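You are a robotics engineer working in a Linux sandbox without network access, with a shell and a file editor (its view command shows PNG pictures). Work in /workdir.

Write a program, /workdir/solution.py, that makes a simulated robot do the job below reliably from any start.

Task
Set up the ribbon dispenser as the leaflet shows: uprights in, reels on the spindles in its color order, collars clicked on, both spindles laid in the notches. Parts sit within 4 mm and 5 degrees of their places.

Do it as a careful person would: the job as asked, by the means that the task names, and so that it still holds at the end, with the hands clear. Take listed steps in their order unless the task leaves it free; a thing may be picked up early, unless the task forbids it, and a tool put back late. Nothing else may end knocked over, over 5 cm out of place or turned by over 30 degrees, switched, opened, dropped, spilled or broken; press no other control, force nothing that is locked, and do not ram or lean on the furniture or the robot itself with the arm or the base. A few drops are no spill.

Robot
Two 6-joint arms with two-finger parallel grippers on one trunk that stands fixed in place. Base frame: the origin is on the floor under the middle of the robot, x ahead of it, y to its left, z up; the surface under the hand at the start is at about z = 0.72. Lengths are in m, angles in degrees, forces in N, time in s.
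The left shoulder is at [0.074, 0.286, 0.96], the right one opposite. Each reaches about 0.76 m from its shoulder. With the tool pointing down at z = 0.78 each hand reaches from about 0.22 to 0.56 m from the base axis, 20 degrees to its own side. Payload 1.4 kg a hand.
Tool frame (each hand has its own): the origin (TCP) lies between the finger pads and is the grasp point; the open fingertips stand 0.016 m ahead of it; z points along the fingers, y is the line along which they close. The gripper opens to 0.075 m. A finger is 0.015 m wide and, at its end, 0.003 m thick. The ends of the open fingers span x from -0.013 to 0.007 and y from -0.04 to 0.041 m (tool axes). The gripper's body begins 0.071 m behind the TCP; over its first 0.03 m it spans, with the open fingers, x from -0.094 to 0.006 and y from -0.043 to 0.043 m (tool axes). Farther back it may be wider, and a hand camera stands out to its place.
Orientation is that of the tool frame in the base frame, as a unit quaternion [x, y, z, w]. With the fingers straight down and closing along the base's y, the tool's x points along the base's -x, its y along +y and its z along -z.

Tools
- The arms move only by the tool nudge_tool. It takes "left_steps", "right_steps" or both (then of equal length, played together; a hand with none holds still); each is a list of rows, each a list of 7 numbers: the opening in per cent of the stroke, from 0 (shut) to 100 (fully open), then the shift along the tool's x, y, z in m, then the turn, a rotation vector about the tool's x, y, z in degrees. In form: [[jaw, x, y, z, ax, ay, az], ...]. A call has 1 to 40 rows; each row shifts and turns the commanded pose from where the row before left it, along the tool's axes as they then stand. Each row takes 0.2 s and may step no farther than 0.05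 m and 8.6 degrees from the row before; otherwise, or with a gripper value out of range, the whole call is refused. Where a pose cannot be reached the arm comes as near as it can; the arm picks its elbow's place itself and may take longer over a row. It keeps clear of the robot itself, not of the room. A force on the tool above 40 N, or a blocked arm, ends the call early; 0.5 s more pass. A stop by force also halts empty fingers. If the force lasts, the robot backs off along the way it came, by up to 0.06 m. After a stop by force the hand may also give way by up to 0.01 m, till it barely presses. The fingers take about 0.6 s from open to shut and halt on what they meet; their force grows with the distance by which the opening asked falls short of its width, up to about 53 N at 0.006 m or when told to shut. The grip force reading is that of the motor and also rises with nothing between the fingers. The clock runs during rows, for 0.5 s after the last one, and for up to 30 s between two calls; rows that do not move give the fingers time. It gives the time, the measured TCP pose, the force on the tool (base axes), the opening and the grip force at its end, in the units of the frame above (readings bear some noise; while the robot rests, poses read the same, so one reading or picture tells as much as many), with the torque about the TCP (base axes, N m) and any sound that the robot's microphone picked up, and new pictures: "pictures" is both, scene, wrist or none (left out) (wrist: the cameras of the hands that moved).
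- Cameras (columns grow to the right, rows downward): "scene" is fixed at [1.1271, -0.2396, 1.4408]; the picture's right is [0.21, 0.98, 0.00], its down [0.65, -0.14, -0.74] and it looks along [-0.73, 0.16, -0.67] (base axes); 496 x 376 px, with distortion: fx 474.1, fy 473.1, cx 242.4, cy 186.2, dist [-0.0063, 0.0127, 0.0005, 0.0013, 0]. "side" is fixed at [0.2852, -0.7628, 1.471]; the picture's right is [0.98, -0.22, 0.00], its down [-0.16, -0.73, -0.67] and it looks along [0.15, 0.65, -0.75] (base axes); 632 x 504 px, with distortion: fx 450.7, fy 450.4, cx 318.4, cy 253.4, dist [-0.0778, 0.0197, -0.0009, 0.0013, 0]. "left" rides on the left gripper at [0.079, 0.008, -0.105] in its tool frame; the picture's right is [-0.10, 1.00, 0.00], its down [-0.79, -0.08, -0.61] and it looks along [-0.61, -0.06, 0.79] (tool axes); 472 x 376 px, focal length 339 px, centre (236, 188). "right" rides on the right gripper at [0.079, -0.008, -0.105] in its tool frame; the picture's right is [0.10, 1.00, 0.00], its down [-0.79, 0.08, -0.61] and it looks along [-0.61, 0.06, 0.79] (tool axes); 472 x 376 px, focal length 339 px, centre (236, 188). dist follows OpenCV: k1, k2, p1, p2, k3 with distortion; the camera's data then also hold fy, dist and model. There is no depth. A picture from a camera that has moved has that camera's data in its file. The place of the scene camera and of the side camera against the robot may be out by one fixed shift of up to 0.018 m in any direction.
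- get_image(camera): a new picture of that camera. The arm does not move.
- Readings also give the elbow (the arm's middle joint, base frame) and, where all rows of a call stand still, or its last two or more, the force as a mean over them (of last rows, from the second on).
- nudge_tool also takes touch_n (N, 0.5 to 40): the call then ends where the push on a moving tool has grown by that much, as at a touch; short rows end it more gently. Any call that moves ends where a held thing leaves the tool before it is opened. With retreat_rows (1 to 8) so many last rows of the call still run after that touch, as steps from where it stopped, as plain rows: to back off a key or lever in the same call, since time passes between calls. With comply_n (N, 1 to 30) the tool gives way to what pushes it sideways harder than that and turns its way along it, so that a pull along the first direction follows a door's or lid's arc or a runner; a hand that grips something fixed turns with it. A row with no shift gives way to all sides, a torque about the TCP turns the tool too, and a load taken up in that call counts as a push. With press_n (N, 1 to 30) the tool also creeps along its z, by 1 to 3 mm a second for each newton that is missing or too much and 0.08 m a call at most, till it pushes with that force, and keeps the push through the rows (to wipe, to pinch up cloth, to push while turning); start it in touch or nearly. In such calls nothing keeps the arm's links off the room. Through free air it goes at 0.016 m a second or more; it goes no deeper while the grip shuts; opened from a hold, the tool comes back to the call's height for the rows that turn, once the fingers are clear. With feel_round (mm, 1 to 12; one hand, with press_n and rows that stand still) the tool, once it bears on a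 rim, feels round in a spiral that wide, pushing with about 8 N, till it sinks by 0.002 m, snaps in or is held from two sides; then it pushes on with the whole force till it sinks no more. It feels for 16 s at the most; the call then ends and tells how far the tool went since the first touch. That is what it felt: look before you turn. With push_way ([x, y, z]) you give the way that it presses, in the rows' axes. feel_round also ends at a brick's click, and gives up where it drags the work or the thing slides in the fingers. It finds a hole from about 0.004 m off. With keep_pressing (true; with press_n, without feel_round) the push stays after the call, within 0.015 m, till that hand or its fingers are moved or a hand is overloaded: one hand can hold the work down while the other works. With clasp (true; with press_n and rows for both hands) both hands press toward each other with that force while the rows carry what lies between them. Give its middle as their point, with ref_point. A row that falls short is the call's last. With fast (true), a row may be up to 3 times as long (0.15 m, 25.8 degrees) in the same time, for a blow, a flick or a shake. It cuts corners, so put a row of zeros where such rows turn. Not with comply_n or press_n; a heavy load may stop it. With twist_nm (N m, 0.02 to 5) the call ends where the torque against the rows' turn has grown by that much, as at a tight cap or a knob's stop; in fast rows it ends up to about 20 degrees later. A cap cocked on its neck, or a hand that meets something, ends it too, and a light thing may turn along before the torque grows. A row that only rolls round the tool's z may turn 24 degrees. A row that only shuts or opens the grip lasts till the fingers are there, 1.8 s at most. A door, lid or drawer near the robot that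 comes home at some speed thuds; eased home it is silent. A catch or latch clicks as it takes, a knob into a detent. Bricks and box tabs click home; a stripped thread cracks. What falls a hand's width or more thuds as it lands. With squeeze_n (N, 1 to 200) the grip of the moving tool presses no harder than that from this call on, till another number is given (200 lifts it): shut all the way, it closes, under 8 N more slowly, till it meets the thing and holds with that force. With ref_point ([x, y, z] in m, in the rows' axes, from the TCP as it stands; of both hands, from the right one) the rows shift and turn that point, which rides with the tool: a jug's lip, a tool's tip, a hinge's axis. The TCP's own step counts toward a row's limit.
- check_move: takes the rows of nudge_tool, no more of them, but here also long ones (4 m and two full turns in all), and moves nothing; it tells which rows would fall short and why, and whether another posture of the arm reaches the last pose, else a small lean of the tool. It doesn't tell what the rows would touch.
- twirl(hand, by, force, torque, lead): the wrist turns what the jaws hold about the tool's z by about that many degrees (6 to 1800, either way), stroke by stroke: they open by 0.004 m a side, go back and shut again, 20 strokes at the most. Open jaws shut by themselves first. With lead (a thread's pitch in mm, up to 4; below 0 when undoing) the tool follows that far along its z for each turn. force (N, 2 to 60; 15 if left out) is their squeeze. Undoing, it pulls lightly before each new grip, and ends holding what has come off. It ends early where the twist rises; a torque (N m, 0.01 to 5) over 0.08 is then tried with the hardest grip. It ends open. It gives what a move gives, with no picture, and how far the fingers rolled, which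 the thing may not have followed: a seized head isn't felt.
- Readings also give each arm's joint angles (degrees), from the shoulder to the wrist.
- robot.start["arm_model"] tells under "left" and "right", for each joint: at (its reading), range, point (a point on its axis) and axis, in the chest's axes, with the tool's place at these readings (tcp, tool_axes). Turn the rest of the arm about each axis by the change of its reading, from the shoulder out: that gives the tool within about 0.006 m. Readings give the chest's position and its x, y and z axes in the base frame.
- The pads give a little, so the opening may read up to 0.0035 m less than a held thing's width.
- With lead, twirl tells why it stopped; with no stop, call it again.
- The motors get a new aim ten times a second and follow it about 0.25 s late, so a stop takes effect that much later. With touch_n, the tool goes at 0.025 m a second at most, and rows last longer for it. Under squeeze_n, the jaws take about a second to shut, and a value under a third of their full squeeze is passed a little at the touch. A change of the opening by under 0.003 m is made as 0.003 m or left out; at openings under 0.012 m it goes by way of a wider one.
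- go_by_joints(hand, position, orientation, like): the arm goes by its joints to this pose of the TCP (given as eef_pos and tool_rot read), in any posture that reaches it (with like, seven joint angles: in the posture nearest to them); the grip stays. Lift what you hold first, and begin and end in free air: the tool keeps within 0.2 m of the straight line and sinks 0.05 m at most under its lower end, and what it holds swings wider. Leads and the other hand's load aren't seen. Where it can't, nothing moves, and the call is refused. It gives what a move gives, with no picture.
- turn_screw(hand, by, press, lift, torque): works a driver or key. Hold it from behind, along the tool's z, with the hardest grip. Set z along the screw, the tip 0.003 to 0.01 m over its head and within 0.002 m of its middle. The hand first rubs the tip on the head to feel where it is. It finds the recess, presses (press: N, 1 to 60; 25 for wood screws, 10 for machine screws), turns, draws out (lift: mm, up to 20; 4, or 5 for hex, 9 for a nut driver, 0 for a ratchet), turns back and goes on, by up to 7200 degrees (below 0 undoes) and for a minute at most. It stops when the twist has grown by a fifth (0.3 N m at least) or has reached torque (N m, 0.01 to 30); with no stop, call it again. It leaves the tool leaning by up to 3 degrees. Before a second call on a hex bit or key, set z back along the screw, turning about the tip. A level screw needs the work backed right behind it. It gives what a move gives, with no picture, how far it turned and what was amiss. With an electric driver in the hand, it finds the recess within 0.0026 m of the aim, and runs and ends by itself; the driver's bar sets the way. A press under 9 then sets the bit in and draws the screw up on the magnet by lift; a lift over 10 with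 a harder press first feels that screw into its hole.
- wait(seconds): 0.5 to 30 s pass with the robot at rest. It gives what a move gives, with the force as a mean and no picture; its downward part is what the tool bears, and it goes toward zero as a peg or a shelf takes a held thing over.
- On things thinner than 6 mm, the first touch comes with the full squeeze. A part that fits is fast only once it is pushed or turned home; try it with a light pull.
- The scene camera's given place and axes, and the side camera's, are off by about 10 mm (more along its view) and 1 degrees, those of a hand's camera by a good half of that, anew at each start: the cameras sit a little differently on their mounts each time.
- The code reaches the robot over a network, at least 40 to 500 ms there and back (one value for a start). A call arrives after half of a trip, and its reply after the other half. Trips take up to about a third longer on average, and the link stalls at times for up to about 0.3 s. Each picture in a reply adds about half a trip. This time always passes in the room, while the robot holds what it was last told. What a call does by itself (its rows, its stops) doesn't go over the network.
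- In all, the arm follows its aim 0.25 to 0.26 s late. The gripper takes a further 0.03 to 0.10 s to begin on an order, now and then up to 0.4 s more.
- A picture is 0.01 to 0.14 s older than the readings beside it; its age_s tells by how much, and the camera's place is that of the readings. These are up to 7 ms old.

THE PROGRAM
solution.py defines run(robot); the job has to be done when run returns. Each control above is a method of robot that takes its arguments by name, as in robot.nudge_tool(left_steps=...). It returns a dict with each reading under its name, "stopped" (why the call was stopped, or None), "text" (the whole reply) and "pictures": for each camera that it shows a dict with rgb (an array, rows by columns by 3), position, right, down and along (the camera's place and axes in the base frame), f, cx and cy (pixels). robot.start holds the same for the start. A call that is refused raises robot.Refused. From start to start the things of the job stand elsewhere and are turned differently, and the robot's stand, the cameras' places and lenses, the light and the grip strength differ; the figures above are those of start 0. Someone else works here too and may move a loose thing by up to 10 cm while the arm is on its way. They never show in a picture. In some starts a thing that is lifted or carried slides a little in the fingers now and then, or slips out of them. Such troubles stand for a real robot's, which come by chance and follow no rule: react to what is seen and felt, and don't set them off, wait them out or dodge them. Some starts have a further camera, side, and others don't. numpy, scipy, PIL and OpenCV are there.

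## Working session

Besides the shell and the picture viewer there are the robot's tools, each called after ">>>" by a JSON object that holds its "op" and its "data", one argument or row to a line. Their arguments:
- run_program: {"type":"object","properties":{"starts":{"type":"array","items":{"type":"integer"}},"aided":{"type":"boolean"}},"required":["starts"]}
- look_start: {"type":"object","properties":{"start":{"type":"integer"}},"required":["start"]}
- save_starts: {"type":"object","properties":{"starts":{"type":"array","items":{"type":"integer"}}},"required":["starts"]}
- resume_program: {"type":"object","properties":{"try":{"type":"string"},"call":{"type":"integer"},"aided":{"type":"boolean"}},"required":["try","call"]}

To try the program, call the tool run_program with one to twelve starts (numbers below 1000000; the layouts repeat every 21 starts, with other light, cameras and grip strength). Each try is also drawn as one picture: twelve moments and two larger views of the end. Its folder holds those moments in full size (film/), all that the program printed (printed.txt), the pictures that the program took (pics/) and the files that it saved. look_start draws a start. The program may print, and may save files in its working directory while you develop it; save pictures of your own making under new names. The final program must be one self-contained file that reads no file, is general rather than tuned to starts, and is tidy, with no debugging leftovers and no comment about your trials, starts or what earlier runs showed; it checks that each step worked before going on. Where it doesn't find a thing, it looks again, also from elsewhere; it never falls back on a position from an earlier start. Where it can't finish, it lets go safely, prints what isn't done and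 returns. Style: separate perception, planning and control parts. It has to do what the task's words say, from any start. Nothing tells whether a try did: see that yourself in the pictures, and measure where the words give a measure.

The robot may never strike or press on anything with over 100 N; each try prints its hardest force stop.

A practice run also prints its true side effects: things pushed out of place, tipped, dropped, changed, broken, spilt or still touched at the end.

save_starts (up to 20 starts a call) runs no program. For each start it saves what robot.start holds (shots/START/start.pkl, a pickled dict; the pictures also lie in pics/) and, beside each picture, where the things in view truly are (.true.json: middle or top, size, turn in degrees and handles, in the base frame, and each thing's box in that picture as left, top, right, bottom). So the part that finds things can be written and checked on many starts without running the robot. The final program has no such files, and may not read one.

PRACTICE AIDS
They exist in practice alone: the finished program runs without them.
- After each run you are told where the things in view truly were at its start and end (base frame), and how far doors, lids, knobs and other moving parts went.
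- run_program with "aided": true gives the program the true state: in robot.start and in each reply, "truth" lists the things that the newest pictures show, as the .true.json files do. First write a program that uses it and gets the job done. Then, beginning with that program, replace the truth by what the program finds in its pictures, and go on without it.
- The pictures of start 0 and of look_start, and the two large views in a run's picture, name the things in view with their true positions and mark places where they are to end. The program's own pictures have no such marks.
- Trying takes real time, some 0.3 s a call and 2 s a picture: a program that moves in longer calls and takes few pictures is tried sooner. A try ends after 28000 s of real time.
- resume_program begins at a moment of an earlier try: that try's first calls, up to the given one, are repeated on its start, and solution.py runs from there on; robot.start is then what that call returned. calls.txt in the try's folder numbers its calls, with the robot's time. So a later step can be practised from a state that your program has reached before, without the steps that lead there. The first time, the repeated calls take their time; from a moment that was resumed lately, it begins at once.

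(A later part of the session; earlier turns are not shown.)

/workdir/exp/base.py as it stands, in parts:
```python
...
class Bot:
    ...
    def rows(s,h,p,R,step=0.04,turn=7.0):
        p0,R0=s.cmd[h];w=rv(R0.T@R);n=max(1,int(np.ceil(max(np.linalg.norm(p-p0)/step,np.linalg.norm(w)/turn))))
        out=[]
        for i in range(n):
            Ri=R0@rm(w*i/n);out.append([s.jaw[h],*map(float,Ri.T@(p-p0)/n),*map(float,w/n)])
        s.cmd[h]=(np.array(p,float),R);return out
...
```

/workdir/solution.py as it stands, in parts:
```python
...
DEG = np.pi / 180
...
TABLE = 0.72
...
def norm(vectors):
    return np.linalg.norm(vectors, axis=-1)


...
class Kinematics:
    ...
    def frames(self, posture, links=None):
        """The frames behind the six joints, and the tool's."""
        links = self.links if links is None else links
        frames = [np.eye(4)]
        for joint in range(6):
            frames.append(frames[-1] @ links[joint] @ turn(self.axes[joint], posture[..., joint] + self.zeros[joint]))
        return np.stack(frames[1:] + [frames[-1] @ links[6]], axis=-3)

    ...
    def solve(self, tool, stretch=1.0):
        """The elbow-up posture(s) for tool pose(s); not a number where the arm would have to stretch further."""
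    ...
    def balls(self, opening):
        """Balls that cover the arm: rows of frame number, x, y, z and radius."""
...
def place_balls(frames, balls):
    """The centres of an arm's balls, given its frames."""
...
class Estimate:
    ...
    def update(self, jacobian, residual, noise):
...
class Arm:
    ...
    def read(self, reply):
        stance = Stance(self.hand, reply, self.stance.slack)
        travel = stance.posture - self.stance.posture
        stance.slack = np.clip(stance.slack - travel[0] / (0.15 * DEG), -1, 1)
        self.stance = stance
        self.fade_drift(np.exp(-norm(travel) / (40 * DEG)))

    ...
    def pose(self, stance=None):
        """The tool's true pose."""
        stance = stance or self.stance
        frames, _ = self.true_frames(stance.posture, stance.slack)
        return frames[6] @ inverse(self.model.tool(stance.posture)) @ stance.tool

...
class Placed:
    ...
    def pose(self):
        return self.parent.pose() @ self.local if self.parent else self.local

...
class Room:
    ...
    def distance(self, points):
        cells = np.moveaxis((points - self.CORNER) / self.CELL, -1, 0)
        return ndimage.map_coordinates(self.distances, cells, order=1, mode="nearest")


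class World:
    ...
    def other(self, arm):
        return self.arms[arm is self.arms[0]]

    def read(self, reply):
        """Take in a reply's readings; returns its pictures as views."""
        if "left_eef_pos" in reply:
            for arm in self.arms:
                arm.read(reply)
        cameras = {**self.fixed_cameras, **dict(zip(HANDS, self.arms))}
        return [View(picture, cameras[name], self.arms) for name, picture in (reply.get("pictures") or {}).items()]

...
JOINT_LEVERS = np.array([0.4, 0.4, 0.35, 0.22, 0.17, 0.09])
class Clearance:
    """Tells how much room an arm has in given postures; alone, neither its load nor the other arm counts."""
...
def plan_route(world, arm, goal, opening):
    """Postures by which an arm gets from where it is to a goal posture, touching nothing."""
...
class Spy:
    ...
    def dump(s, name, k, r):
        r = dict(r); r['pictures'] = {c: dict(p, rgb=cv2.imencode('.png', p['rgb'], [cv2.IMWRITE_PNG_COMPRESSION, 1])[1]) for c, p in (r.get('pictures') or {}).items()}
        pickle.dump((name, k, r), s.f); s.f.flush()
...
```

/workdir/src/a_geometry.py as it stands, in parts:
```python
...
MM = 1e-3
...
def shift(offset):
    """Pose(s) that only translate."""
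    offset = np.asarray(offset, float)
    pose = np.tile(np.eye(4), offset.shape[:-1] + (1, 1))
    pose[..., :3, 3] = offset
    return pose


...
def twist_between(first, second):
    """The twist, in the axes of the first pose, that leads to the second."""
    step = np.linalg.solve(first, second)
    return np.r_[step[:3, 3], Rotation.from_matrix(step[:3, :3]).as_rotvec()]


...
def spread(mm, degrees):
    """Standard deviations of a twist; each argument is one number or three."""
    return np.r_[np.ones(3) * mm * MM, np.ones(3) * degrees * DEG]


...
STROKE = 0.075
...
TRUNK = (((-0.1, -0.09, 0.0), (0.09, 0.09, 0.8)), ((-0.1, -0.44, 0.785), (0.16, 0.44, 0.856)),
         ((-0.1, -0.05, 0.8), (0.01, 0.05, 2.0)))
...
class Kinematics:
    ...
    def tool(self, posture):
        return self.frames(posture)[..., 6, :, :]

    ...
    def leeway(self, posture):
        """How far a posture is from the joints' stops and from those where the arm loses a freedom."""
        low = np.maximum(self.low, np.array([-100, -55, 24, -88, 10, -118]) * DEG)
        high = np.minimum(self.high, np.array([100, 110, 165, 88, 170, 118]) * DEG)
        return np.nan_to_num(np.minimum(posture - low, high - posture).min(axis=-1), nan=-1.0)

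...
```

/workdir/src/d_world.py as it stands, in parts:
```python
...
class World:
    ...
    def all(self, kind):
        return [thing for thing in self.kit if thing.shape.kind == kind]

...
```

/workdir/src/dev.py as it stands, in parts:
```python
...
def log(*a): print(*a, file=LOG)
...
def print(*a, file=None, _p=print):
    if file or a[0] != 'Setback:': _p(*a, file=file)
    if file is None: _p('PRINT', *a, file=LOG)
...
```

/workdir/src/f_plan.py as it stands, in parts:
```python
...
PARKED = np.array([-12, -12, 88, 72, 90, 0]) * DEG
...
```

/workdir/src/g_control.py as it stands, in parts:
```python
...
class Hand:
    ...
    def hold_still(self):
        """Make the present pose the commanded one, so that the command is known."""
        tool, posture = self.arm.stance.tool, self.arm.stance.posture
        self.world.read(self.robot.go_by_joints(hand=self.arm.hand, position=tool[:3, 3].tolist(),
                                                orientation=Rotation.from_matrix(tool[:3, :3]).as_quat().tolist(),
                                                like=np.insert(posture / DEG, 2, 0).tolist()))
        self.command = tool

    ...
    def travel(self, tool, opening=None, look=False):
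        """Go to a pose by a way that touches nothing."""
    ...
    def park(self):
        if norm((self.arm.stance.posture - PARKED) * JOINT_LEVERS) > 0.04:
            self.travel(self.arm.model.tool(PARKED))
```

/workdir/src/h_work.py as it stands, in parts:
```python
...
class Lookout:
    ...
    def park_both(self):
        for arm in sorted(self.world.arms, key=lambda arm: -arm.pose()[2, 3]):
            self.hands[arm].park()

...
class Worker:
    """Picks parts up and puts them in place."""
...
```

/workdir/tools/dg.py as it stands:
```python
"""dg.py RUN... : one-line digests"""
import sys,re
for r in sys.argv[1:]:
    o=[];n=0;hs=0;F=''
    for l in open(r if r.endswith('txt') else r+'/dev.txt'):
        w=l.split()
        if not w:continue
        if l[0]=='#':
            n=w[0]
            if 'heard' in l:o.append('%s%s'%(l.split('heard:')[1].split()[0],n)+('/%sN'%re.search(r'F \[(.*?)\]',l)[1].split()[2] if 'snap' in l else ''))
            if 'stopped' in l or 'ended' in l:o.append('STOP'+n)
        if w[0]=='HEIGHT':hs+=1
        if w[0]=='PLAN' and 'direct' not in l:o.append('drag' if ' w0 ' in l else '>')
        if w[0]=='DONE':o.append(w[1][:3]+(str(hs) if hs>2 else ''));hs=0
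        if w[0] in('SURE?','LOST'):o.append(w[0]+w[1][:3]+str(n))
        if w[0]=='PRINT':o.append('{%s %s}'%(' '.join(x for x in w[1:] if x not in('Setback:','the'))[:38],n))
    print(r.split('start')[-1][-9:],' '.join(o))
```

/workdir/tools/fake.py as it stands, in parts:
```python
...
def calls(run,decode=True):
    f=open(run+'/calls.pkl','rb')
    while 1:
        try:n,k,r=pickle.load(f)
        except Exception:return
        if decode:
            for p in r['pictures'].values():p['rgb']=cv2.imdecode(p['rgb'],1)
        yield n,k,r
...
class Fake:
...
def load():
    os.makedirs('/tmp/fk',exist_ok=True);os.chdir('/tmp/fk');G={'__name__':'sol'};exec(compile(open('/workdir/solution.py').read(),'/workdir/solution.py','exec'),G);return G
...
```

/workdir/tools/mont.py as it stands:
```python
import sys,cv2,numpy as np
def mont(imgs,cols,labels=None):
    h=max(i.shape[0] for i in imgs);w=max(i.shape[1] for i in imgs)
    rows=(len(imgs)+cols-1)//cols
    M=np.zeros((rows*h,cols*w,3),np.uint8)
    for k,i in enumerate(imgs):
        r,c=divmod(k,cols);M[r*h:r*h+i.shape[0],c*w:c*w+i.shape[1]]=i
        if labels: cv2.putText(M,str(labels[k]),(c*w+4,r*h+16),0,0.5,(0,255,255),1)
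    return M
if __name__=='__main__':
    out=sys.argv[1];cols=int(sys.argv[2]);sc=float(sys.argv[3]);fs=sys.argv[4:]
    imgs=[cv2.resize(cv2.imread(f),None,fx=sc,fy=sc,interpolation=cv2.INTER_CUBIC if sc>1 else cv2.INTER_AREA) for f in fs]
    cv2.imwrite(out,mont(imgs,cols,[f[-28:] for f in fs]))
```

```bash
cd /workdir && cat src/c_estimate.py
```

```text
# ======================================================================================================================
# Perception: one estimate of the arms' errors, the cameras' places and the parts' poses
# ======================================================================================================================

class Estimate:
    """The joint uncertainty of all that is estimated, kept by a Kalman filter. Each owner keeps its own mean."""

    def __init__(self):
        self.cov = np.zeros((0, 0))
        self.owners = []

    def enrol(self, owner, sigmas):
        known = len(self.cov)
        self.cov = np.pad(self.cov, (0, len(sigmas)))
        self.owners.append(owner)
        span = slice(known, len(self.cov))
        self.forget(span, sigmas)
        return span

    def forget(self, span, sigmas):
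        self.cov[span] = self.cov[:, span] = 0
        self.cov[span, span] = np.diag(np.square(sigmas))

    def widen(self, span, block):
        """A Jacobian with respect to one owner's errors as one with respect to all."""
        full = np.zeros((6, len(self.cov)))
        full[:, span] = block
        return full

    def update(self, jacobian, residual, noise):
        gain = self.cov @ jacobian.T @ inverse(jacobian @ self.cov @ jacobian.T + noise)
        keep = np.eye(len(self.cov)) - gain @ jacobian
        self.cov = keep @ self.cov @ keep.T + gain @ noise @ gain.T
        step = gain @ residual
        for owner in self.owners:
            owner.correct(step[owner.span])


class Stance:
    """What an arm reads at one moment; slack tells to which side its first joint's play hangs."""

    def __init__(self, hand, reply, slack):
        self.posture = np.delete(reply[hand + "_joint angles"], 2) * DEG
        self.tool = shift(reply[hand + "_eef_pos"])
        self.tool[:3, :3] = Rotation.from_quat(reply[hand + "_tool_rot"]).as_matrix()
        self.opening = reply[hand + "_width"]
        self.force = np.array(reply[hand + "_ft_force"])
        self.slack = slack


class Arm:
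    """Where an arm truly is. Its errors: a twist for each link; sag, play and a passing drift for each joint."""

    SAG, PLAY, DRIFT = slice(42, 48), slice(48, 54), slice(54, 60)
    DRIFT_SIZE = np.array([0.06, 0.05, 0.07, 0.1, 0.1, 0.12]) * DEG

    def __init__(self, hand, start, estimate):
        self.hand, self.estimate = hand, estimate
        self.model = Kinematics(hand, start)
        self.stance = Stance(hand, start, 0.0)
        self.errors = np.r_[np.zeros(42), [0, 0.05, 0.05, 0.2, 0.2, 0.2], np.full(6, 0.12), np.zeros(6)] * DEG
        links = [spread(0.7 if joint else 4, 0.45 + np.abs(axis) * zero_error)
                 for joint, (axis, zero_error) in enumerate(zip(self.model.axes, (0.7, 0.4, 0.4, 1.5, 2, 2)))]
        self.sigmas = np.concatenate(links + [spread(0.8, 0.5), np.array([0, 0.04, 0.05, 0.2, 0.3, 0.3]) * DEG,
                                              np.full(6, 0.06 * DEG), self.DRIFT_SIZE])
        self.span = estimate.enrol(self, self.sigmas)
        self.mount = inverse(self.stance.tool) @ given_pose(start["pictures"][hand])

    def correct(self, step):
        self.errors = self.errors + step

    def read(self, reply):
        stance = Stance(self.hand, reply, self.stance.slack)
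        travel = stance.posture - self.stance.posture
        stance.slack = np.clip(stance.slack - travel[0] / (0.15 * DEG), -1, 1)
        self.stance = stance
        self.fade_drift(np.exp(-norm(travel) / (40 * DEG)))

    def fade_drift(self, kept):
        drift = np.arange(self.span.start, self.span.stop)[self.DRIFT]
        self.errors[self.DRIFT] *= kept
        self.estimate.cov[drift] *= kept
        self.estimate.cov[:, drift] *= kept
        self.estimate.cov[drift, drift] += (1 - kept ** 2) * self.DRIFT_SIZE ** 2

    def loads(self, posture, slack):
        """Each joint's torque, and the side to which its play hangs."""
        torques = self.model.gravity(self.model.frames(posture))
        return torques, np.r_[slack, np.tanh(torques[1:] / [0.3, 0.3, 0.1, 0.08, 0.02])]

    def true_frames(self, posture, slack):
        torques, sides = self.loads(posture, slack)
        links = self.model.links @ np.array([from_twist(twist) for twist in self.errors[:42].reshape(7, 6)])
        bent = posture + self.errors[self.SAG] * torques + self.errors[self.PLAY] * sides + self.errors[self.DRIFT]
        return self.model.frames(bent, links), links

    def pose(self, stance=None):
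        """The tool's true pose."""
        stance = stance or self.stance
        frames, _ = self.true_frames(stance.posture, stance.slack)
        return frames[6] @ inverse(self.model.tool(stance.posture)) @ stance.tool

    def jacobian(self, stance=None):
        stance = stance or self.stance
        frames, links = self.true_frames(stance.posture, stance.slack)
        seats = [adjoint(before @ link) for before, link in zip([np.eye(4), *frames[:6]], links)]
        joints = np.array([seat[:, 3:] @ axis for seat, axis in zip(seats, self.model.axes)]).T
        torques, sides = self.loads(stance.posture, stance.slack)
        return self.estimate.widen(self.span, np.hstack(seats + [joints * torques, joints * sides, joints]))

    def zero_errors(self):
        """By about how much each joint stands beyond its reading."""
        return np.sum(self.errors[:36].reshape(6, 6)[:, 3:] * self.model.axes, axis=1)

    def reading_for(self, tool, slack=0.0):
        """The posture that the motors read when the tool truly has this pose, or comes as near to it as it can."""
        low, high = np.maximum(self.model.low, [-9, -9, 21 * DEG, -9, -9, -9]), self.model.high
        posture = np.clip(self.model.solve(tool, np.inf) - self.zero_errors(), low, high)
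        for _ in range(4):
            frames, _ = self.true_frames(posture, slack)
            joints = np.array([adjoint(inverse(frames[6]) @ frame)[:, 3:] @ axis
                               for frame, axis in zip(frames, self.model.axes)]).T
            weights = np.array([1, 1, 1, 0.1, 0.1, 0.1])
            joints, error = joints * weights[:, None], twist_between(frames[6], tool) * weights
            for _ in range(2):
                step = np.linalg.solve(joints.T @ joints + 1e-6 * np.eye(6), joints.T @ error)
                joints[:, np.where(step < 0, posture <= low, posture >= high)] = 0
            posture = np.clip(posture + step.clip(-0.15, 0.15), low, high)
        return posture


class Placed:
    """Something with an uncertain pose on its parent: a hand, another thing, or (None) the room."""

    def __init__(self, estimate, pose, sigmas):
        self.estimate, self.parent, self.local = estimate, None, pose
        self.sigmas = sigmas
        self.span = estimate.enrol(self, sigmas)

    def correct(self, step):
        self.local = self.local @ from_twist(step)

    def place(self, local, sigmas, parent=None):
        self.parent, self.local, self.sigmas = parent, local, sigmas
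        self.estimate.forget(self.span, sigmas)

    def loosen(self, cov):
        self.estimate.cov[self.span, self.span] += cov

    def pose(self):
        return self.parent.pose() @ self.local if self.parent else self.local

    def jacobian(self):
        own = self.estimate.widen(self.span, adjoint(self.pose()))
        return own + self.parent.jacobian() if self.parent else own

    def rests_on(self, other):
        return self is other or self.parent is other or (isinstance(self.parent, Placed) and self.parent.rests_on(other))


class Thing(Placed):
    """A part of the kit. It is lost while its place is not known; misses counts the views in a row that should have
    shown it and did not; it is confirmed once a view has shown it where it was last put."""

    def __init__(self, estimate, name, shape):
        super().__init__(estimate, np.eye(4), spread(1, 1))
        self.name, self.shape, self.grips, self.grip = name, shape, shape.grips, None
        self.lost, self.misses, self.confirmed, self.last_seen = True, 0, False, None

    def place(self, local, sigmas, parent=None):
        super().place(local, sigmas, parent)
        self.lost, self.misses, self.confirmed = False, 0, False

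    def lose(self):
        self.place(self.pose(), self.sigmas)
        self.lost, self.last_seen = True, self.middle()

    def known(self):
        return not self.lost and (not isinstance(self.parent, Thing) or self.parent.known())

    def middle(self):
        return transform(self.pose(), self.shape.middle)

    def solids(self):
        return self.shape.solids @ inverse(self.pose())


# ======================================================================================================================
# Perception: pictures, and fitting a shape's edges to them
# ======================================================================================================================

# Brightness and two colour differences, from red, green and blue.
OPPONENTS = np.array([[0.33, 0.8, -0.45], [0.34, 0.0, 0.9], [0.33, -0.8, -0.45]], np.float32)


def given_pose(picture):
    pose = shift(picture["position"])
    pose[:3, :3] = Rotation.from_matrix(np.c_[picture["right"], picture["down"], picture["along"]]).as_matrix()
    return pose


def sample(image, pixels, method=cv2.INTER_LINEAR, border=cv2.BORDER_REPLICATE):
    pixels = np.clip(pixels, -1e4, 1e4).astype(np.float32)
    return cv2.remap(image, pixels[..., 0], pixels[..., 1], method, borderMode=border)


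class View:
    """One picture, with the camera that took it: a hand's, or one that is fixed in the room."""

    def __init__(self, picture, camera, arms):
        self.camera = camera
        self.stance = camera.stance if camera in arms else None
        self.rgb = np.ascontiguousarray(picture["rgb"])
        self.channels = cv2.GaussianBlur(self.rgb.astype(np.float32), (0, 0), 0.6) @ OPPONENTS
        logs = np.log(cv2.GaussianBlur(self.rgb.astype(np.float32), (0, 0), 0.8) + 6)
        self.tones, self.warmth = np.dstack([logs.mean(axis=2), -np.diff(logs)]), logs[..., 0] - logs[..., 2]
        self.focal = np.array([picture["f"], picture.get("fy", picture["f"])])
        self.centre = np.array([picture["cx"], picture["cy"]]) - 0.5
        self.distortion = picture.get("dist")
        self.clear = np.pad(np.ones(np.subtract(self.rgb.shape[:2], 6), np.uint8), 3)
        for arm in arms:
            if arm is not camera:
                self.mask_arm(arm)
        self.mask_fingers()

    def pose(self):
        return self.camera.pose(self.stance) @ self.camera.mount if self.stance else self.camera.pose()

    def jacobian(self):
        return self.camera.jacobian(self.stance) if self.stance else self.camera.jacobian()

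    def project(self, points):
        """Pixels of points given in the camera's frame; far outside the picture for those that it cannot see."""
        flat = np.clip(points[..., :2] / np.maximum(points[..., 2:], 1e-6), -50, 50)
        if self.distortion is not None:
            k1, k2, p1, p2, k3 = self.distortion
            x, y = flat[..., 0], flat[..., 1]
            square = x * x + y * y
            radial = 1 + square * (k1 + square * (k2 + square * k3))
            bent = np.stack([x * radial + 2 * p1 * x * y + p2 * (square + 2 * x * x),
                             y * radial + 2 * p2 * x * y + p1 * (square + 2 * y * y)], axis=-1)
            flat = np.where(square[..., None] < 1.3, bent, flat)
        return flat * self.focal + self.centre

    def pixels(self, points):
        return self.project(transform(inverse(self.pose()), points))

    def shows(self, pixels):
        return sample(self.open, pixels, cv2.INTER_NEAREST, cv2.BORDER_CONSTANT) > 0

    def mask_arm(self, arm):
        balls = arm.model.balls(arm.stance.opening)
        centres = place_balls(inverse(self.pose()) @ arm.true_frames(arm.stance.posture, 0.0)[0], balls)
        for centre, pixel, radius in zip(centres, self.project(centres), balls[:, 4]):
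            if centre[2] > 0.5 * norm(centre):
                size = (radius + 3 * MM) * self.focal[0] * norm(centre) / centre[2] ** 2
                cv2.circle(self.clear, (int(pixel[0]), int(pixel[1])), int(size) + 2, 0, -1)

    def mask_fingers(self):
        """Leave open only those pixels that show neither an arm nor the camera's own gripper."""
        self.open = self.clear.copy()
        if not self.stance:
            return
        root = np.array([[-60, 0, -75], [6.5, 0, -85], [6.5, 27, -85], [6.5, 27, -61]]) * MM
        finger = np.r_[FINGER_OUTLINE, root] + self.stance.opening / 2 * Y
        rail = np.array([[6.5, -65, -58], [6.5, 65, -58], [6.5, 65, -100], [6.5, -65, -100]]) * MM
        for outline in (finger, finger * [1, -1, 1], rail):
            corners = self.project(transform(inverse(self.camera.mount), outline)).round().astype(np.int32)
            cv2.fillPoly(self.open, [corners], 0)
            cv2.polylines(self.open, [corners], True, 0, 7)

    def edge_strength(self, pixels, normals, signs, offsets):
        """How strong an edge is at each offset (half a pixel apart) along each normal, from 0 up."""
        offsets = np.r_[offsets[0] - [1, 0.5], offsets, offsets[-1] + [0.5, 1]]
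        line = pixels[:, None] + normals[:, None] * offsets[:, None]
        along = (normals[:, ::-1] * [1, -1])[:, None]
        profiles = sum(sample(self.channels, line + along * aside, cv2.INTER_CUBIC) for aside in (-1, 0, 1)) / 3
        slope = (profiles[:, 4:] + profiles[:, 3:-1] - profiles[:, 1:-3] - profiles[:, :-4]) / 2
        strength = norm(slope) / (profiles[..., 0].mean(axis=1, keepdims=True) + 40)
        wrong_way = slope[..., 0] * signs[:, None] < 0
        return strength * np.where(wrong_way, 0.1, 1) * self.shows(line[:, 2:-2])


def hidden(eye, points, solids):
    """Which points have one of the solids between them and the eye."""
    if not len(solids):
        return np.zeros(len(points), bool)
    at_eye = solids[..., :3] @ eye + solids[..., 3] + 0.25 * MM
    at_points = np.einsum("sfa,na->nsf", solids[..., :3], points) + solids[..., 3] + 0.25 * MM
    crossing = at_eye / np.where(at_eye == at_points, 1e-12, at_eye - at_points)
    entry = np.where(at_eye >= at_points, crossing, 0).max(axis=-1).clip(min=0)
    leaving = np.where(at_eye < at_points, crossing, 1).min(axis=-1).clip(max=1)
    return (entry < leaving).any(axis=-1)


class EdgeFit:
    """Fits a shape's pose in a camera's frame to the edges in its picture.

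    Afterwards, amount tells how much of the shape's edges should show (in pairs of pixels), share how many of those
    were found, and information how well they fix the pose.
    """

    FAINT = 0.03
    # By how many pixels edges are found off their places: one by one, all together, and all together on chrome.
    SCATTER, BIAS, GLOSSY_BIAS = 0.35, 0.14, 0.3

    def __init__(self, view, shape, pose, cov, screens=()):
        self.view, self.shape, self.screens = view, shape, screens
        self.prior, self.cov = pose, cov + np.diag(spread(0.02, 0.02) ** 2)
        self.pose, self.information, self.share, self.amount = pose, np.zeros((6, 6)), 0.0, 0.0
        for width in (1.0, 0.4, 0.2):
            if self.linearise():
                self.search(width)
        for reach in (2.5, 2.0, 2.0):
            if self.linearise():
                self.refine(reach)

    def linearise(self):
        """Find the visible edges, and how each moves across itself with the pose."""
        eye = inverse(self.pose)[:3, 3]
        edges = self.shape.edges(eye)
        edges = edges[self.view.shows(self.view.project(transform(self.pose, edges[None, :, :3])))[0]]
        edges = edges[~hidden(eye, edges[:, :3], self.shape.solids)]
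        edges = edges[~hidden(np.zeros(3), transform(self.pose, edges[:, :3]), self.screens)]
        points, small = edges[:, :3], 1e-5
        self.pixels = self.view.project(transform(self.pose, points))

        def flow(motion):
            return (self.view.project(transform(self.pose, points + small * motion)) - self.pixels) / small

        pieces = flow(edges[:, 3:6])
        self.normals = unit(pieces)[:, ::-1] * [1, -1]
        self.weights = np.minimum(norm(pieces) / 2, 1.5)
        self.signs = np.sign(np.sum(flow(edges[:, 6:]) * self.normals, axis=1))
        motions = [X, Y, Z] + [np.cross(axis, points) for axis in (X, Y, Z)]
        self.slopes = np.array([np.sum(flow(motion) * self.normals, axis=1) for motion in motions]).T
        self.amount = self.weights.sum()
        return len(points) >= 6

    def search(self, width):
        """Move to the pose under which most edges lie, by sampling poses and closing in on the best."""
        cov = self.cov * width ** 2
        reach = min(3 * np.sqrt(np.sum(self.slopes @ cov * self.slopes, axis=1).mean()), 60)
        if reach < 1.5:
            return
        offsets = np.arange(-np.ceil(reach), np.ceil(reach) + 0.1, 0.5)
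        strength = self.view.edge_strength(self.pixels, self.normals, self.signs, offsets)
        strength = strength / (strength + 4 * self.FAINT)
        here, stiffness = twist_between(self.prior, self.pose), inverse(self.cov)
        rows, mean, dice = np.arange(len(strength)), np.zeros(6), np.random.default_rng(0)
        for blur in np.geomspace(max(reach / 5, 1.0), 1.0, 7):
            smooth = np.pad(ndimage.gaussian_filter1d(strength, blur, axis=1), ((0, 0), (1, 1)))
            steps = mean + dice.standard_normal((500, 6)) @ np.linalg.cholesky(cov).T
            columns = np.clip(np.rint((steps @ self.slopes.T - offsets[0]) * 2) + 1, 0, len(offsets) + 1).astype(int)
            scores = smooth[rows, columns] @ self.weights / self.amount
            scores -= 0.002 * np.sum((here + steps) @ stiffness * (here + steps), axis=1)
            best = steps[np.argsort(-scores)[:35]]
            mean, cov = best.mean(axis=0), 1.2 * np.cov(best.T) + 0.05 * cov
        self.pose = self.pose @ from_twist(mean)

    def refine(self, reach):
        """Pull the edges onto the nearest ones in the picture."""
        offsets = np.arange(-reach, reach + 0.1, 0.5)
        strength = self.view.edge_strength(self.pixels, self.normals, self.signs, offsets)
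        before, peak, after = strength[:, :-2], strength[:, 1:-1], strength[:, 2:]
        merit = np.sqrt(peak) * np.exp(-0.5 * (offsets[1:-1] / (0.7 * reach)) ** 2)
        merit *= (peak >= before) & (peak > after) & (peak > self.FAINT) & (np.minimum(before, after) > 0)
        pick = np.arange(len(merit)), merit.argmax(axis=1)
        gaps = offsets[1:-1][pick[1]] + 0.25 * (after - before)[pick] / ((2 * peak - before - after)[pick] + 1e-6)
        found = merit[pick] > 0
        gaps = np.where(found, gaps, 0)
        trust = self.weights * found / (self.SCATTER ** 2 + (0.8 * self.FAINT / (peak[pick] + 1e-6)) ** 2)
        here, stiffness, step = twist_between(self.prior, self.pose), inverse(self.cov), np.zeros(6)
        for scale in (1.5, 1.0, 0.7, 0.6):
            weights = trust / (1 + ((gaps - self.slopes @ step) / scale) ** 2) ** 2
            self.information = self.slopes.T @ (self.slopes * weights[:, None])
            step = np.linalg.solve(self.information + stiffness, self.slopes.T @ (weights * gaps) - stiffness @ here)
        self.share = self.weights @ (found & (np.abs(gaps - self.slopes @ step) < 0.8)) / self.amount
        self.pose = self.pose @ from_twist(step)

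    def surprise(self):
        """By how many standard deviations the fit lies off the expected pose."""
        step, noise = self.measurement()
        return np.sqrt(step @ np.linalg.solve(self.cov + noise, step))

    def measurement(self):
        """What the picture alone tells: the twist from the expected pose, and its covariance."""
        stiffness, step = inverse(self.cov), twist_between(self.prior, self.pose)
        noise = inverse(self.information + 0.01 * stiffness)
        bias = self.GLOSSY_BIAS if self.shape is SPINDLE else self.BIAS
        return step + noise @ stiffness @ step, (4 + self.amount * (bias / self.SCATTER) ** 2) * noise


def trace_spindle(views, pose, cov):
    """A lying spindle mirrors the table at its sides, and shows only as a cool stripe. Returns the pose, near a given
    one, that best matches such a stripe, and which share of it does; the share is None if too little is in view."""
    head, tip = STUB_LENGTH + HEAD_HEIGHT / 2, SPINDLE_LENGTH
    # Pairs of points, on the stripe and beside it, each as a distance across the spindle and one along it.
    pairs = [[[0, z], [side * 0.009, z]] for z in np.linspace(ROD_START + 0.012, tip - 0.006, 20) for side in (-1, 1)]
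    pairs += 3 * [[[side * 0.009, head], [side * 0.022, head]] for side in (-1, 1)]
    pairs += [[[0, end - way * gap], [0, end + way * gap]] for end, way in ((0, -1), (tip, 1)) for gap in (0.003, 0.005, 0.008)]
    across, along = np.reshape(pairs, (-1, 2)).T[..., None]
    mean, scatter, stiffness, dice = np.zeros(6), cov, np.linalg.pinv(cov, 1e-9), np.random.default_rng(0)
    for _ in range(7):
        steps = dice.multivariate_normal(mean, scatter, 600, check_valid="ignore")
        axes = unit((Z + np.cross(steps[:, 3:], Z)) @ pose[:3, :3].T)[:, None]
        line, found, amount = transform(pose, steps[:, :3])[:, None] + axes * along, 0.0, 0.0
        for view in views:
            pixels = view.pixels(line + across * unit(np.cross(axes, line - view.pose()[:3, 3])))
            warmth, shown = sample(view.warmth, pixels), view.shows(pixels)
            shown = shown[:, ::2] & shown[:, 1::2]
            found = found + np.sum(np.clip((warmth[:, 1::2] - warmth[:, ::2] - 0.03) / 0.15, 0, 1) * shown, axis=1)
            amount = amount + shown.sum(axis=1)
        shares = found / (amount + 5)
        best = np.argsort(0.004 * np.sum(steps @ stiffness * steps, axis=1) - shares)[:40]
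        mean, scatter = steps[best].mean(axis=0), 1.2 * np.cov(steps[best].T) + 0.05 * scatter
    return pose @ from_twist(mean), shares[best].mean() if amount[best].mean() > 20 else None


class Fingers:
    """The outline of a gripper's fingers at some opening, as a shape to fit."""

    solids = ()

    def __init__(self, opening):
        self.outlines = [(FINGER_OUTLINE + opening / 2 * Y) * [1, sign, 1] for sign in (1, -1)]

    def edges(self, _):
        edges = []
        for corners, outside in zip(self.outlines, (Y, -Y)):
            for start, end, brighter in zip(corners, corners[1:], (outside, outside, Z, -outside, -outside)):
                edges.append(line_edge(0.92 * start + 0.08 * end, 0.08 * start + 0.92 * end, brighter))
        return np.concatenate(edges)


def find_mount(arm, views):
    """Find where a hand's camera truly sits, from the fingers in its pictures."""
    for view in views:
        view.open = view.clear
    tool = inverse(arm.mount)
    lever = adjoint(arm.mount)
    cov = lever @ np.diag(spread([4.5, 4.5, 8], 0.45) ** 2) @ lever.T
    fits = [EdgeFit(view, Fingers(view.stance.opening), tool, cov) for view in views]
    start = max(fits, key=lambda fit: fit.share).pose
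    fits = [EdgeFit(view, Fingers(view.stance.opening), start, 0.05 * cov) for view in views]
    fits = [fit for fit in fits if fit.share > 0.5]
    information = sum(fit.information for fit in fits) + inverse(cov)
    pull = sum(fit.information @ twist_between(start, fit.pose) for fit in fits) + inverse(cov) @ twist_between(start, tool)
    arm.mount = inverse(start @ from_twist(np.linalg.solve(information, pull)))
    for view in views:
        view.mask_fingers()
```

```bash
cd /workdir && python3 tools/dg.py runs/014_start{44,46,50,52,58,61}; for s in 44; do grep -n -B14 -m1 "out of reach" runs/014_start$s/dev.txt | cut -c1-330; done
```

```text
44 SURE?spi#22 SURE?spi#23 upr upr > {spindle has been moved #84} SURE?pur#84 SURE?blu#107 spi {a pose was out of reach #115} {left arm finds no free way #115} {left arm finds no free way #115} > {left arm finds no free way #115} {left arm finds no free way #115} {Stopped, because left arm finds no fre #115} {Could not withdraw, because left arm f #115}
46 SURE?spi#22 SURE?spi#23 upr upr {spindle has been moved #72} SURE?spi#95 LOSTspi#103 {CRASH NameError: name 'SEARCH_POINTS'  #109}
50 SURE?spi#22 SURE?spi#23 upr upr SURE?tea#86 spi4 ora > yel {left arm finds no free way #171} {left arm finds no free way #171} {left arm finds no free way #171} {left arm finds no free way #171} {Stopped, because left arm finds no fre #171}
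52 SURE?spi#22 SURE?spi#23 upr SURE?pur#71 upr {spindle has been moved #76} spi > ora yel {right arm finds no free way #158} SURE?blu#183 gre tea blu > {spindle has been moved #242} spi > SURE?pin#297 red pin > SURE?bla#354 whi pur > SURE?pin#409 LOSTpin#416 SURE?pur#416 {CRASH NameError: name 'SEARCH_POINTS'  #423}
58 SURE?spi#22 SURE?spi#23 SURE?tea#45 upr upr {spindle has been moved #71} SURE?ora#71 SURE?gre#73 SURE?pin#97 {left arm finds no free way #97} SURE?pin#97 {left arm finds no free way #97} SURE?pin#97 {left arm finds no free way #97} SURE?pin#97 {left arm finds no free way #97} {Stopped, because left arm finds no fre #97}
61 SURE?spi#22 SURE?spi#23 > {CRASH TypeError: <lambda>() missing 1  #37}
288-    see blue reel False 0.45(0.3) 0.45(0.1) 0.45(0.1) n260 moved [0. 0. 0.] 0.0d err[-2.  -2.2  0. ] tilt0/0
289-#110 t354 r nu 19 [ 339. -358. 1108.] F [2.9 1.3 3.2] w75.0 g0 
290-#111 t360 l nu 24 [269.1 -92.1 819.7] F [-0.7  1.1  1.4] w74.8 g0 PIC
291-    see blue reel True 0.85(0.3) 0.85(0.3) 0.85(0.3) n261 moved [-0. -0. -0.] 0.0d err[-2.  -2.2  0. ] tilt0/0
292-DONE spindle [ 0.1 -0.5 -0.   0.1  0.   0. ]
293-  PLAN orange reel w58 at [217.1 -66.9 733. ] -0.65 0.5s left pitch 44 h20 direct
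294-#112 t366 l nu 22 [242.9 -53.5 792.4] F [ 0.2  0.2 -1.1] w74.8 g0 PIC
295-    see orange reel True 0.82(0.7) 0.81(0.7) 0.81(0.7) n263 moved [0. 0. 0.] 0.0d err[-1.9 -1.9 -0. ] tilt0/0
296-#113 t369 l nu 6 [233.2 -60.5 776.6] F [ 2.3 -1.7 -0.5] w74.8 g0 PIC
297-    see orange reel True 0.82(1.1) 0.81(0.4) 0.81(0.4) n261 moved [-0. -0. -0.] 0.0d err[-1.9 -1.9 -0. ] tilt0/0
298-      lack [-1.3  2.5 -4.9]
299-#114 t371 l nu 4 [226.5 -63.2 757.8] F [ 0.2 -0.1  3.5] w74.8 g0 
300-      lack [-0.7  1.5  0.7]
301-#115 t372 l nu 1 [223.6 -64.4 752.5] F [0.7 0.1 0.5] w74.8 g0 
302:PRINT Setback: a pose was out of reach
```

```bash
cd /workdir && cat > tools/tx.py <<'E'
"""tx.py RUN N: args and reply text of call N"""
from fake import *
for i,(n,k,r) in enumerate(calls(sys.argv[1],False)):
    if str(i) in sys.argv[2:]:
        print(i,n,{a:(np.round(b[-1],4).tolist() if a.endswith('steps') else b) for a,b in k.items()})
        print('\n'.join(l[:400] for l in r['text'].split('\n') if not l.startswith(('chest','truth','clock')) and not any(x in l for x in('tool_rot','ft_force','torque','width','grip_force','elbow:'))))
E
python3 tools/tx.py runs/014_start44 115; python3 tools/tx.py runs/014_start60 514; grep -n -B12 -m1 "no free way" runs/014_start50/dev.txt | cut -c1-200;  grep -n -B7 -m1 "no free way" runs/014_start58/dev.txt | cut -c1-200; grep -n -B7 -m1 "no free way" runs/014_start52/dev.txt | cut -c1-200
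```

```text
115 nudge_tool {'left_steps': [100.0, 0.0029, -0.0009, 0.0112, 0.051, -0.0114, -0.0157], 'pictures': 'none'}
left_eef_pos: [0.2236, -0.0644, 0.7525]
left_joint angles: [54.1, 47.2, 0.0, 96.4, 42.2, 47.1, -98.6]
left hand out of reach, approached as far as the arm can: row 1 (row 1: the arm would meet the robot's body; short by 0.006 m and 0.0 degrees)
right_eef_pos: [0.3387, -0.3581, 1.1076]
right_joint angles: [-10.7, -10.2, 0.0, 86.6, 72.2, 91.2, -2.4]
left joints allow a turn about the tool's z of: [10.0, -220.0]
514 nudge_tool {'left_steps': [0.0, -0.0003, -0.0006, 0.0017, 0.0122, 0.001, 0.0076], 'pictures': 'none'}
left_eef_pos: [0.462, 0.0059, 0.8026]
left_joint angles: [45.2, 60.9, 0.0, 56.5, 56.1, 106.4, -48.0]
left hand out of reach, approached as far as the arm can: row 4 (row 4: the arm would meet the other arm; short by 0.006 m and 0.0 degrees)
right_eef_pos: [0.2907, 0.0385, 0.9084]
right_joint angles: [68.5, 6.9, 0.0, 131.4, 2.6, 136.5, 91.4]
left joints allow a turn about the tool's z of: [70.0, 0.0]
420-#168 t471 l nu 2 [376.1 288.  859.3] F [-0.3 -0.5  0.1] w75.0 g0 
421-#169 t473 l nu 8 [353.8 287.  912.4] F [ 0.5  0.1 -1.5] w75.0 g0 PIC
422-    see spindle True 0.49(2.2) 0.59(3.0) 0.68(1.7) n96 moved [0.1 0.9 0.2] 0.2d err[ 1.   1.1 -0.1] tilt0/0
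423-    see yellow reel True 0.90(0.8) n63 moved [-1.   0.7 -0.3] 0.0d err[0.  0.7 0.7] tilt0/0
424-#170 get_image {'camera': 'right'}
425-    see stand True 0.97(0.6) n31 moved [-0. -0. -0.] 0.0d 
426-    see spindle True 0.64(1.1) 0.64(0.9) 0.68(0.8) n88 moved [-0.3 -0.   0. ] 0.1d err[ 0.7  1.1 -0.1] tilt0/0
427-    see orange reel True 0.89(4.5) 0.86(2.0) 0.87(1.8) n74 moved [ 0.4 -0.4 -0.6] 0.3d err[ 1.3  0.2 -0. ] tilt0/0
428-    see yellow reel True 0.79(1.0) 0.78(0.7) 0.80(0.5) n221 moved [ 0.3  0.  -0.1] 0.0d err[0.7 0.6 0.1] tilt0/0
429-DONE yellow reel [-0.2  0.9 -0.2  0.   0.   0. ]
430-  PLAN green reel w58 at [ 255.9 -316.8  733.1] -0.58 0.1s left pitch 48 h19 direct
431-#171 t479 r nu 21 [ 332.5 -355.7 1104.7] F [3.  0.1 0.2] w75.0 g0 
432:PRINT Setback: the left arm finds no free way
286-#96 t275 l nu 8 [398.6 262.9 817.6] F [-0.5  4.3 -1. ] w26.7 g0 PIC
287-    see stand True 0.97(2.2) n116 moved [-0. -0.  0.] 0.0d 
288-    see spindle True 0.65(1.7) 0.64(1.4) 0.67(0.7) 0.62(2.4) n146 moved [ 0.5 -0.3  0. ] 0.1d err[-8.8  2.8 -0.6] tilt0/0
289-#97 get_image {'camera': 'right'}
290-    see stand True 0.97(2.0) n126 moved [-0. -0. -0.] 0.0d 
291-    see spindle True 0.68(0.6) 0.76(0.6) 0.81(0.5) n158 moved [-0.3 -0.2 -0.1] 0.1d err[-9.2  2.6 -0.6] tilt0/0
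292-SURE? pink reel 3 True
293:PRINT Setback: the left arm finds no free way
399-#155 t423 r nu 4 [ 304.3 -431.8  744.6] F [-1.3  0.1  1.4] w74.6 g0 
400-      lack [-0.   0.   0.2]
401-#156 t424 r nu 1 [ 307.4 -430.5  737.4] F [-0.7 -2.   2.1] w74.6 g0 
402-      lack [-0.2 -0.6 -0.1]
403-#157 t426 r nu 2 [ 309.4 -431.8  738. ] F [ 0.5 -0.1  0.6] w57.1 g24 
404-#158 t429 r nu 9 [ 309.1 -430.2  776.1] F [-0.5  0.4 -1.9] w57.1 g24 PIC
405-    see green reel True 0.84(1.1) 0.83(0.8) 0.83(0.8) n204 moved [ 0.4  0.1 -0.3] 0.3d err[-2.2  1.1 -0.2] tilt0/0
406:PRINT Setback: the right arm finds no free way
```

```bash
cd /workdir && cat tools/snap.py; cat tools/both.sh; cat build.sh
```

```text
"""snap.py RUN... : pickles the world after the recorded survey to /tmp/w/N.pkl"""
from fake import *
import types
def module():
    os.environ.update(DEVLOG='/dev/null',DEVPKL='/dev/null',DEVFIT='/dev/null')
    m=types.ModuleType('sol');sys.modules['sol']=m;exec(compile(open('/workdir/solution.py').read(),'/workdir/solution.py','exec'),m.__dict__);return m.__dict__
if __name__=='__main__':
  os.makedirs('/tmp/w',exist_ok=True)
  for run in [a for a in sys.argv[1:] if a.startswith('runs')]:
    n=run.split('start')[-1];G=module();f=Fake(run,G,22);L=G['Lookout'];old=L.survey
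    def survey(s):
        old(s);pickle.dump(s.world,open('/tmp/w/%d.pkl'%(int(n)%21),'wb'));raise End
    L.survey=survey
    try:G['run'](f)
    except End:pass
cd /workdir; python3 $1 /tmp/p1.png runs/012_start{42,43,45,48,49,51} > /tmp/a.txt 2>&1 & python3 $1 /tmp/p2.png runs/012_start{53,54,55,56,57,59} > /tmp/b.txt 2>&1; wait; cat /tmp/a.txt /tmp/b.txt; [ -n "$NOPIC" ] || python3 tools/mont.py v/a.jpg 1 1 /tmp/p1.png /tmp/p2.png
#!/bin/bash
# build.sh [final | extra files...]
cd /workdir
if [ "$1" = final ]; then cat src/[a-j]_*.py | sed -e :a -e '/^\n*$/{$d;N;ba' -e '}' > solution.py; else cat src/[a-j]_*.py src/dev.py "$@" > solution.py; fi
python3 -m py_compile solution.py && wc -l solution.py
```

```bash
cd /workdir && df -h /workdir /tmp | cat; cat > tools/grab.py <<'E'
"""grab.py RUN FUNC N OUT: replays RUN with its own code; pickles the args of the first call of FUNC (or Class.method) at/after robot call N (N=x: first that raises)"""
from fake import *
import types
NAMED=['BASE','STAND','UPRIGHT','COLLAR','SPINDLE','REEL','WHITE_REEL','RACK']
def module(path='/workdir/solution.py',log='/dev/null'):
    os.environ.update(DEVLOG=log,DEVPKL='/dev/null',DEVFIT='/dev/null')
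    m=types.ModuleType('sol');sys.modules['sol']=m;exec(compile(open(path).read(),path,'exec'),m.__dict__);return m.__dict__
def names(G):
    d={'FULL':G['FULL_SPINDLE_GRIP']}
    for n in NAMED:
        d[n]=G[n];d.update({n+'.g%d'%i:g for i,g in enumerate(G[n].grips)})
        if G[n].grips:d[n+'.g']=G[n].grips
    return d
def save(G,o,path):
    ids={id(v):k for k,v in names(G).items()}
    class P(pickle.Pickler):
        def persistent_id(s,x):return ids.get(id(x))
    P(open(path,'wb')).dump((o,G['SPY'].truth))
def restore(G,path):
    d=names(G)
    class U(pickle.Unpickler):
        def persistent_load(s,k):return d[k]
    o,t=U(open(path,'rb')).load();G['SPY']=types.SimpleNamespace(truth=t,n=0);return o
if __name__=='__main__':
    run,func,n,out=sys.argv[1:5];G=module(run+'/solution.py');f=Fake(run,G,1e9,True)
    c,_,name=func.rpartition('.');old=getattr(G[c],name) if c else G[name]
    def g(*a,**k):
        keep=[getattr(x,'world',x) if type(x).__name__ in('Worker','Lookout','Hand') else x for x in a]
        if n!='x' and G['SPY'].n>=int(n):save(G,keep,out);print('saved at',G['SPY'].n);raise End
        try:return old(*a,**k)
        except G['Failure']:
            if n=='x':save(G,keep,out);print('saved at',G['SPY'].n);raise End
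            raise
    setattr(G[c],name,g) if c else G.update({name:g})
    try:G['run'](f)
    except End:pass
E
mkdir -p /tmp/g; (for s in 44 50; do python3 tools/grab.py runs/014_start$s plan_route x /tmp/g/nw$s.pkl; done) & (for s in 52 58; do python3 tools/grab.py runs/014_start$s plan_route x /tmp/g/nw$s.pkl; done); wait
cat > tools/t30.py <<'E'
from grab import *
import time
G=module();globals().update({k:v for k,v in G.items() if k not in('print','__name__')})
def why(c,q):
    ce,r=place_balls(c.model.frames(q),c.balls),c.balls[:,4];o={}
    m=c.balls[:,0]>=2
    o['room']=(c.room.distance(ce)-r)[m].min();o['table']=(ce[:,2]-TABLE-r)[m].min();o['other']=((cdist(ce,c.other[0])-c.other[1]).min(1)-r)[m].min()
    o['all']=c(q[None])[0];return {k:round(v*1e3) for k,v in o.items()}
for p in sys.argv[1:]:
    w,arm,goal,op=restore(G,p);c=Clearance(w,arm,op);s=arm.model.solve(arm.pose())
    print(p,s/DEG,why(c,s),goal/DEG,why(c,goal),'other',w.other(arm).stance.posture/DEG)
    t=time.time()
    try:r=plan_route(w,arm,goal,op);print(len(r),'len %.2f'%norm(np.diff(r,axis=0)*JOINT_LEVERS).sum(),'%.1fs'%(time.time()-t))
    except NoWay:print('none %.1fs'%(time.time()-t))
E
python3 tools/t30.py /tmp/g/nw*.pkl
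```

```text
Filesystem      Size  Used Avail Use% Mounted on
/dev/vda        252G  3.3G   78G   4% /
/dev/vda        252G  3.3G   78G   4% /
saved at 115
saved at 158
saved at 97
saved at 171
/tmp/g/nw44.pkl [ 53.7  47.7  96.2  42.3  46.5 -99. ] {'room': 10, 'table': 16, 'other': 190, 'all': 8} [  50.6   43.4   93.    52.7   46.8 -103. ] {'room': 40, 'table': 57, 'other': 207, 'all': 5} other [-10.7 -10.2  86.6  72.2  91.2  -2.4]
none 0.5s
/tmp/g/nw50.pkl [  3.3 -16.1 137.9  21.8  92.1   2.8] {'room': 91, 'table': 180, 'other': 494, 'all': 25} [71.8 57.7 73.5  0.9 87.6 -2.2] {'room': 11, 'table': 56, 'other': 64, 'all': 11} other [-11.2 -11.2  87.9  72.5  90.4  -0.4]
none 3.1s
/tmp/g/nw52.pkl [-38.1  11.2 149.6  -4.4  62.2 -47.3] {'room': 13, 'table': 36, 'other': 575, 'all': 13} [52.1 49.  44.6 50.3 94.   5.2] {'room': 150, 'table': 214, 'other': 103, 'all': 21} other [-12.8 -11.9  87.6  69.   87.9   0.7]
none 1.8s
/tmp/g/nw58.pkl [ 33.2  35.8 123.8  24.9 141.  -84.5] {'room': 121, 'table': 61, 'other': 35, 'all': 13} [-12. -12.  88.  72.  90.   0.] {'room': 189, 'table': 372, 'other': 199, 'all': 25} other [  41.6   41.8   50.2   56.2   67.4 -104.8]
none 1.7s
```

```bash
cd /workdir && cat > exp/e9.py <<'E'
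def main(robot):
    import re
    w=Worker(robot);world=w.world
    for h in w.hands.values():h.hold_still()
    w.lookout.park_both();dice=np.random.default_rng(1);out=[]
    def check(kind,arm,qs):
        cmd=w.hands[arm].command;rows=[]
        for T in arm.model.tool(qs):
            rows.append([100]+(twist_between(cmd,T)/spread(1/MM,1)).tolist());cmd=T
        try:r=robot.r.check_move(**{arm.hand+'_steps':rows})
        except robot.Refused as e:log('ref',e);return
        out.append((kind,arm.hand,qs,world.other(arm).stance.posture,r['text']));pickle.dump(out,open('chk.pkl','wb'))
    def trunk(arm,q):
        b=arm.model.balls(STROKE);b=b[b[:,0]>=2];c=place_balls(arm.model.frames(q),b)
        return np.min([(norm(np.maximum(np.maximum(lo-c,c-hi),0))-b[:,4]).min(-1) for lo,hi in TRUNK],axis=0)
    def rnd(arm):return dice.uniform(np.array([-90,-30,30,-85,12,-115]),np.array([100,100,163,85,168,115]))*DEG
    n=0
    while n<260:
        arm=world.arms[n%2];q=rnd(arm);T=arm.model.tool(q)
        if not(.73<T[2,3]<.92 and .17<T[0,3]<.4 and T[2,2]<0.1 and -.02<trunk(arm,q)<-.004):continue
        qs=arm.model.solve(shift(np.linspace(1,0,30)[:,None]*[.06,0,.02])@T)
        if not(arm.model.leeway(qs)>0).all():continue
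        check('trunk',arm,np.r_[np.linspace(PARKED,qs[0],11)[1:-1],qs]);n+=1
    for n in range(120):
        arm=world.arms[n%2];q=rnd(arm);q[:3]=np.array([-10,10,70])*DEG;q[4]=dice.choice([11,169])*DEG;q0=q.copy();q0[4]=np.pi/2
        check('own',arm,np.r_[np.linspace(PARKED,q0,8)[1:-1],np.linspace(q0,q,34)])
    for k,po in enumerate(([45,25,70,50,100,-40],[55,10,100,10,70,60])):
        o=world.arms[k];arm=world.other(o);w.hands[arm].park();w.hands[o].travel(o.model.tool(np.array(po)*DEG))
        ob=o.model.balls(STROKE);oc=place_balls(o.model.frames(o.stance.posture),ob);b=arm.model.balls(STROKE)
        gap=lambda q:(cdist(place_balls(arm.model.frames(q),b),oc)-ob[:,4]-b[:,4:]).min();n=0
        while n<60:
            q=rnd(arm);T=arm.model.tool(q)
            if not(T[2,3]>.75 and -.025<gap(q)<-.005):continue
            qs=q-np.linspace(1,0,30)[:,None]*np.array([18,0,0,0,0,0])*DEG
            if gap(qs[0])<.05:continue
            check('other',arm,np.r_[np.linspace(PARKED,qs[0],11)[1:-1],qs]);n+=1
E
./build.sh exp/e9.py
```

```text
2270 solution.py
```

>>> {"op": "run_program", "data": {
  "starts": [44],
  "aided": true
}}

```text
start 44: the program ran to its end; ended at 210 s after 507 calls; force stops 0; side effects: none; picture: runs/015_start44/film.png
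truly, at the start (base frame, m): ribbon dispenser base middle [0.461, 0.088, 0.731], turned -83.0 degrees; notched upright middle [0.227, 0.351, 0.765], turned -85.0 degrees; notched upright middle [0.271, 0.355, 0.765], turned -85.0 degrees; ribbon spindle middle [0.449, 0.41, 0.731], turned 89.0 degrees; satin reel middle [0.205, 0.103, 0.733], turned -134.0 degrees; satin reel middle [0.337, -0.101, 0.733], turned -76.0 degrees; satin reel middle [0.613, -0.105, 0.733], turned -103.0 degrees; satin reel middle [0.328, -0.194, 0.733], turned -93.0 degrees; satin reel middle [0.443, -0.118, 0.733], turned 174.0 degrees; ribbon spindle middle [0.605, 0.199, 0.731], turned -8.0 degrees; satin reel middle [0.219, -0.065, 0.733], turned -70.0 degrees; satin reel middle [0.323, 0.089, 0.733], turned 87.0 degrees; satin reel middle [0.506, -0.203, 0.733], turned 162.0 degrees; satin reel middle [0.289, 0.218, 0.733], turned 180.0 degrees; satin reel middle [0.226, -0.169, 0.733], turned -94.0 degrees; spindle collar middle [0.326, -0.001, 0.726], turned 96.0 degrees
truly, at the end (base frame, m): ribbon dispenser base middle [0.461, 0.088, 0.731], turned -83.0 degrees; notched upright middle [0.227, 0.351, 0.765], turned -85.0 degrees; notched upright middle [0.271, 0.355, 0.765], turned -85.0 degrees; ribbon spindle middle [0.449, 0.41, 0.731], turned 89.0 degrees; satin reel middle [0.205, 0.103, 0.733], turned -134.0 degrees; satin reel middle [0.337, -0.101, 0.733], turned -76.0 degrees; satin reel middle [0.613, -0.105, 0.733], turned -103.0 degrees; satin reel middle [0.328, -0.194, 0.733], turned -93.0 degrees; satin reel middle [0.443, -0.118, 0.733], turned 174.0 degrees; ribbon spindle middle [0.605, 0.199, 0.731], turned -8.0 degrees; satin reel middle [0.219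, -0.065, 0.733], turned -70.0 degrees; satin reel middle [0.323, 0.089, 0.733], turned 87.0 degrees; satin reel middle [0.506, -0.203, 0.733], turned 162.0 degrees; satin reel middle [0.289, 0.218, 0.733], turned 180.0 degrees; satin reel middle [0.226, -0.169, 0.733], turned -94.0 degrees; spindle collar middle [0.326, -0.001, 0.726], turned 96.0 degrees
```

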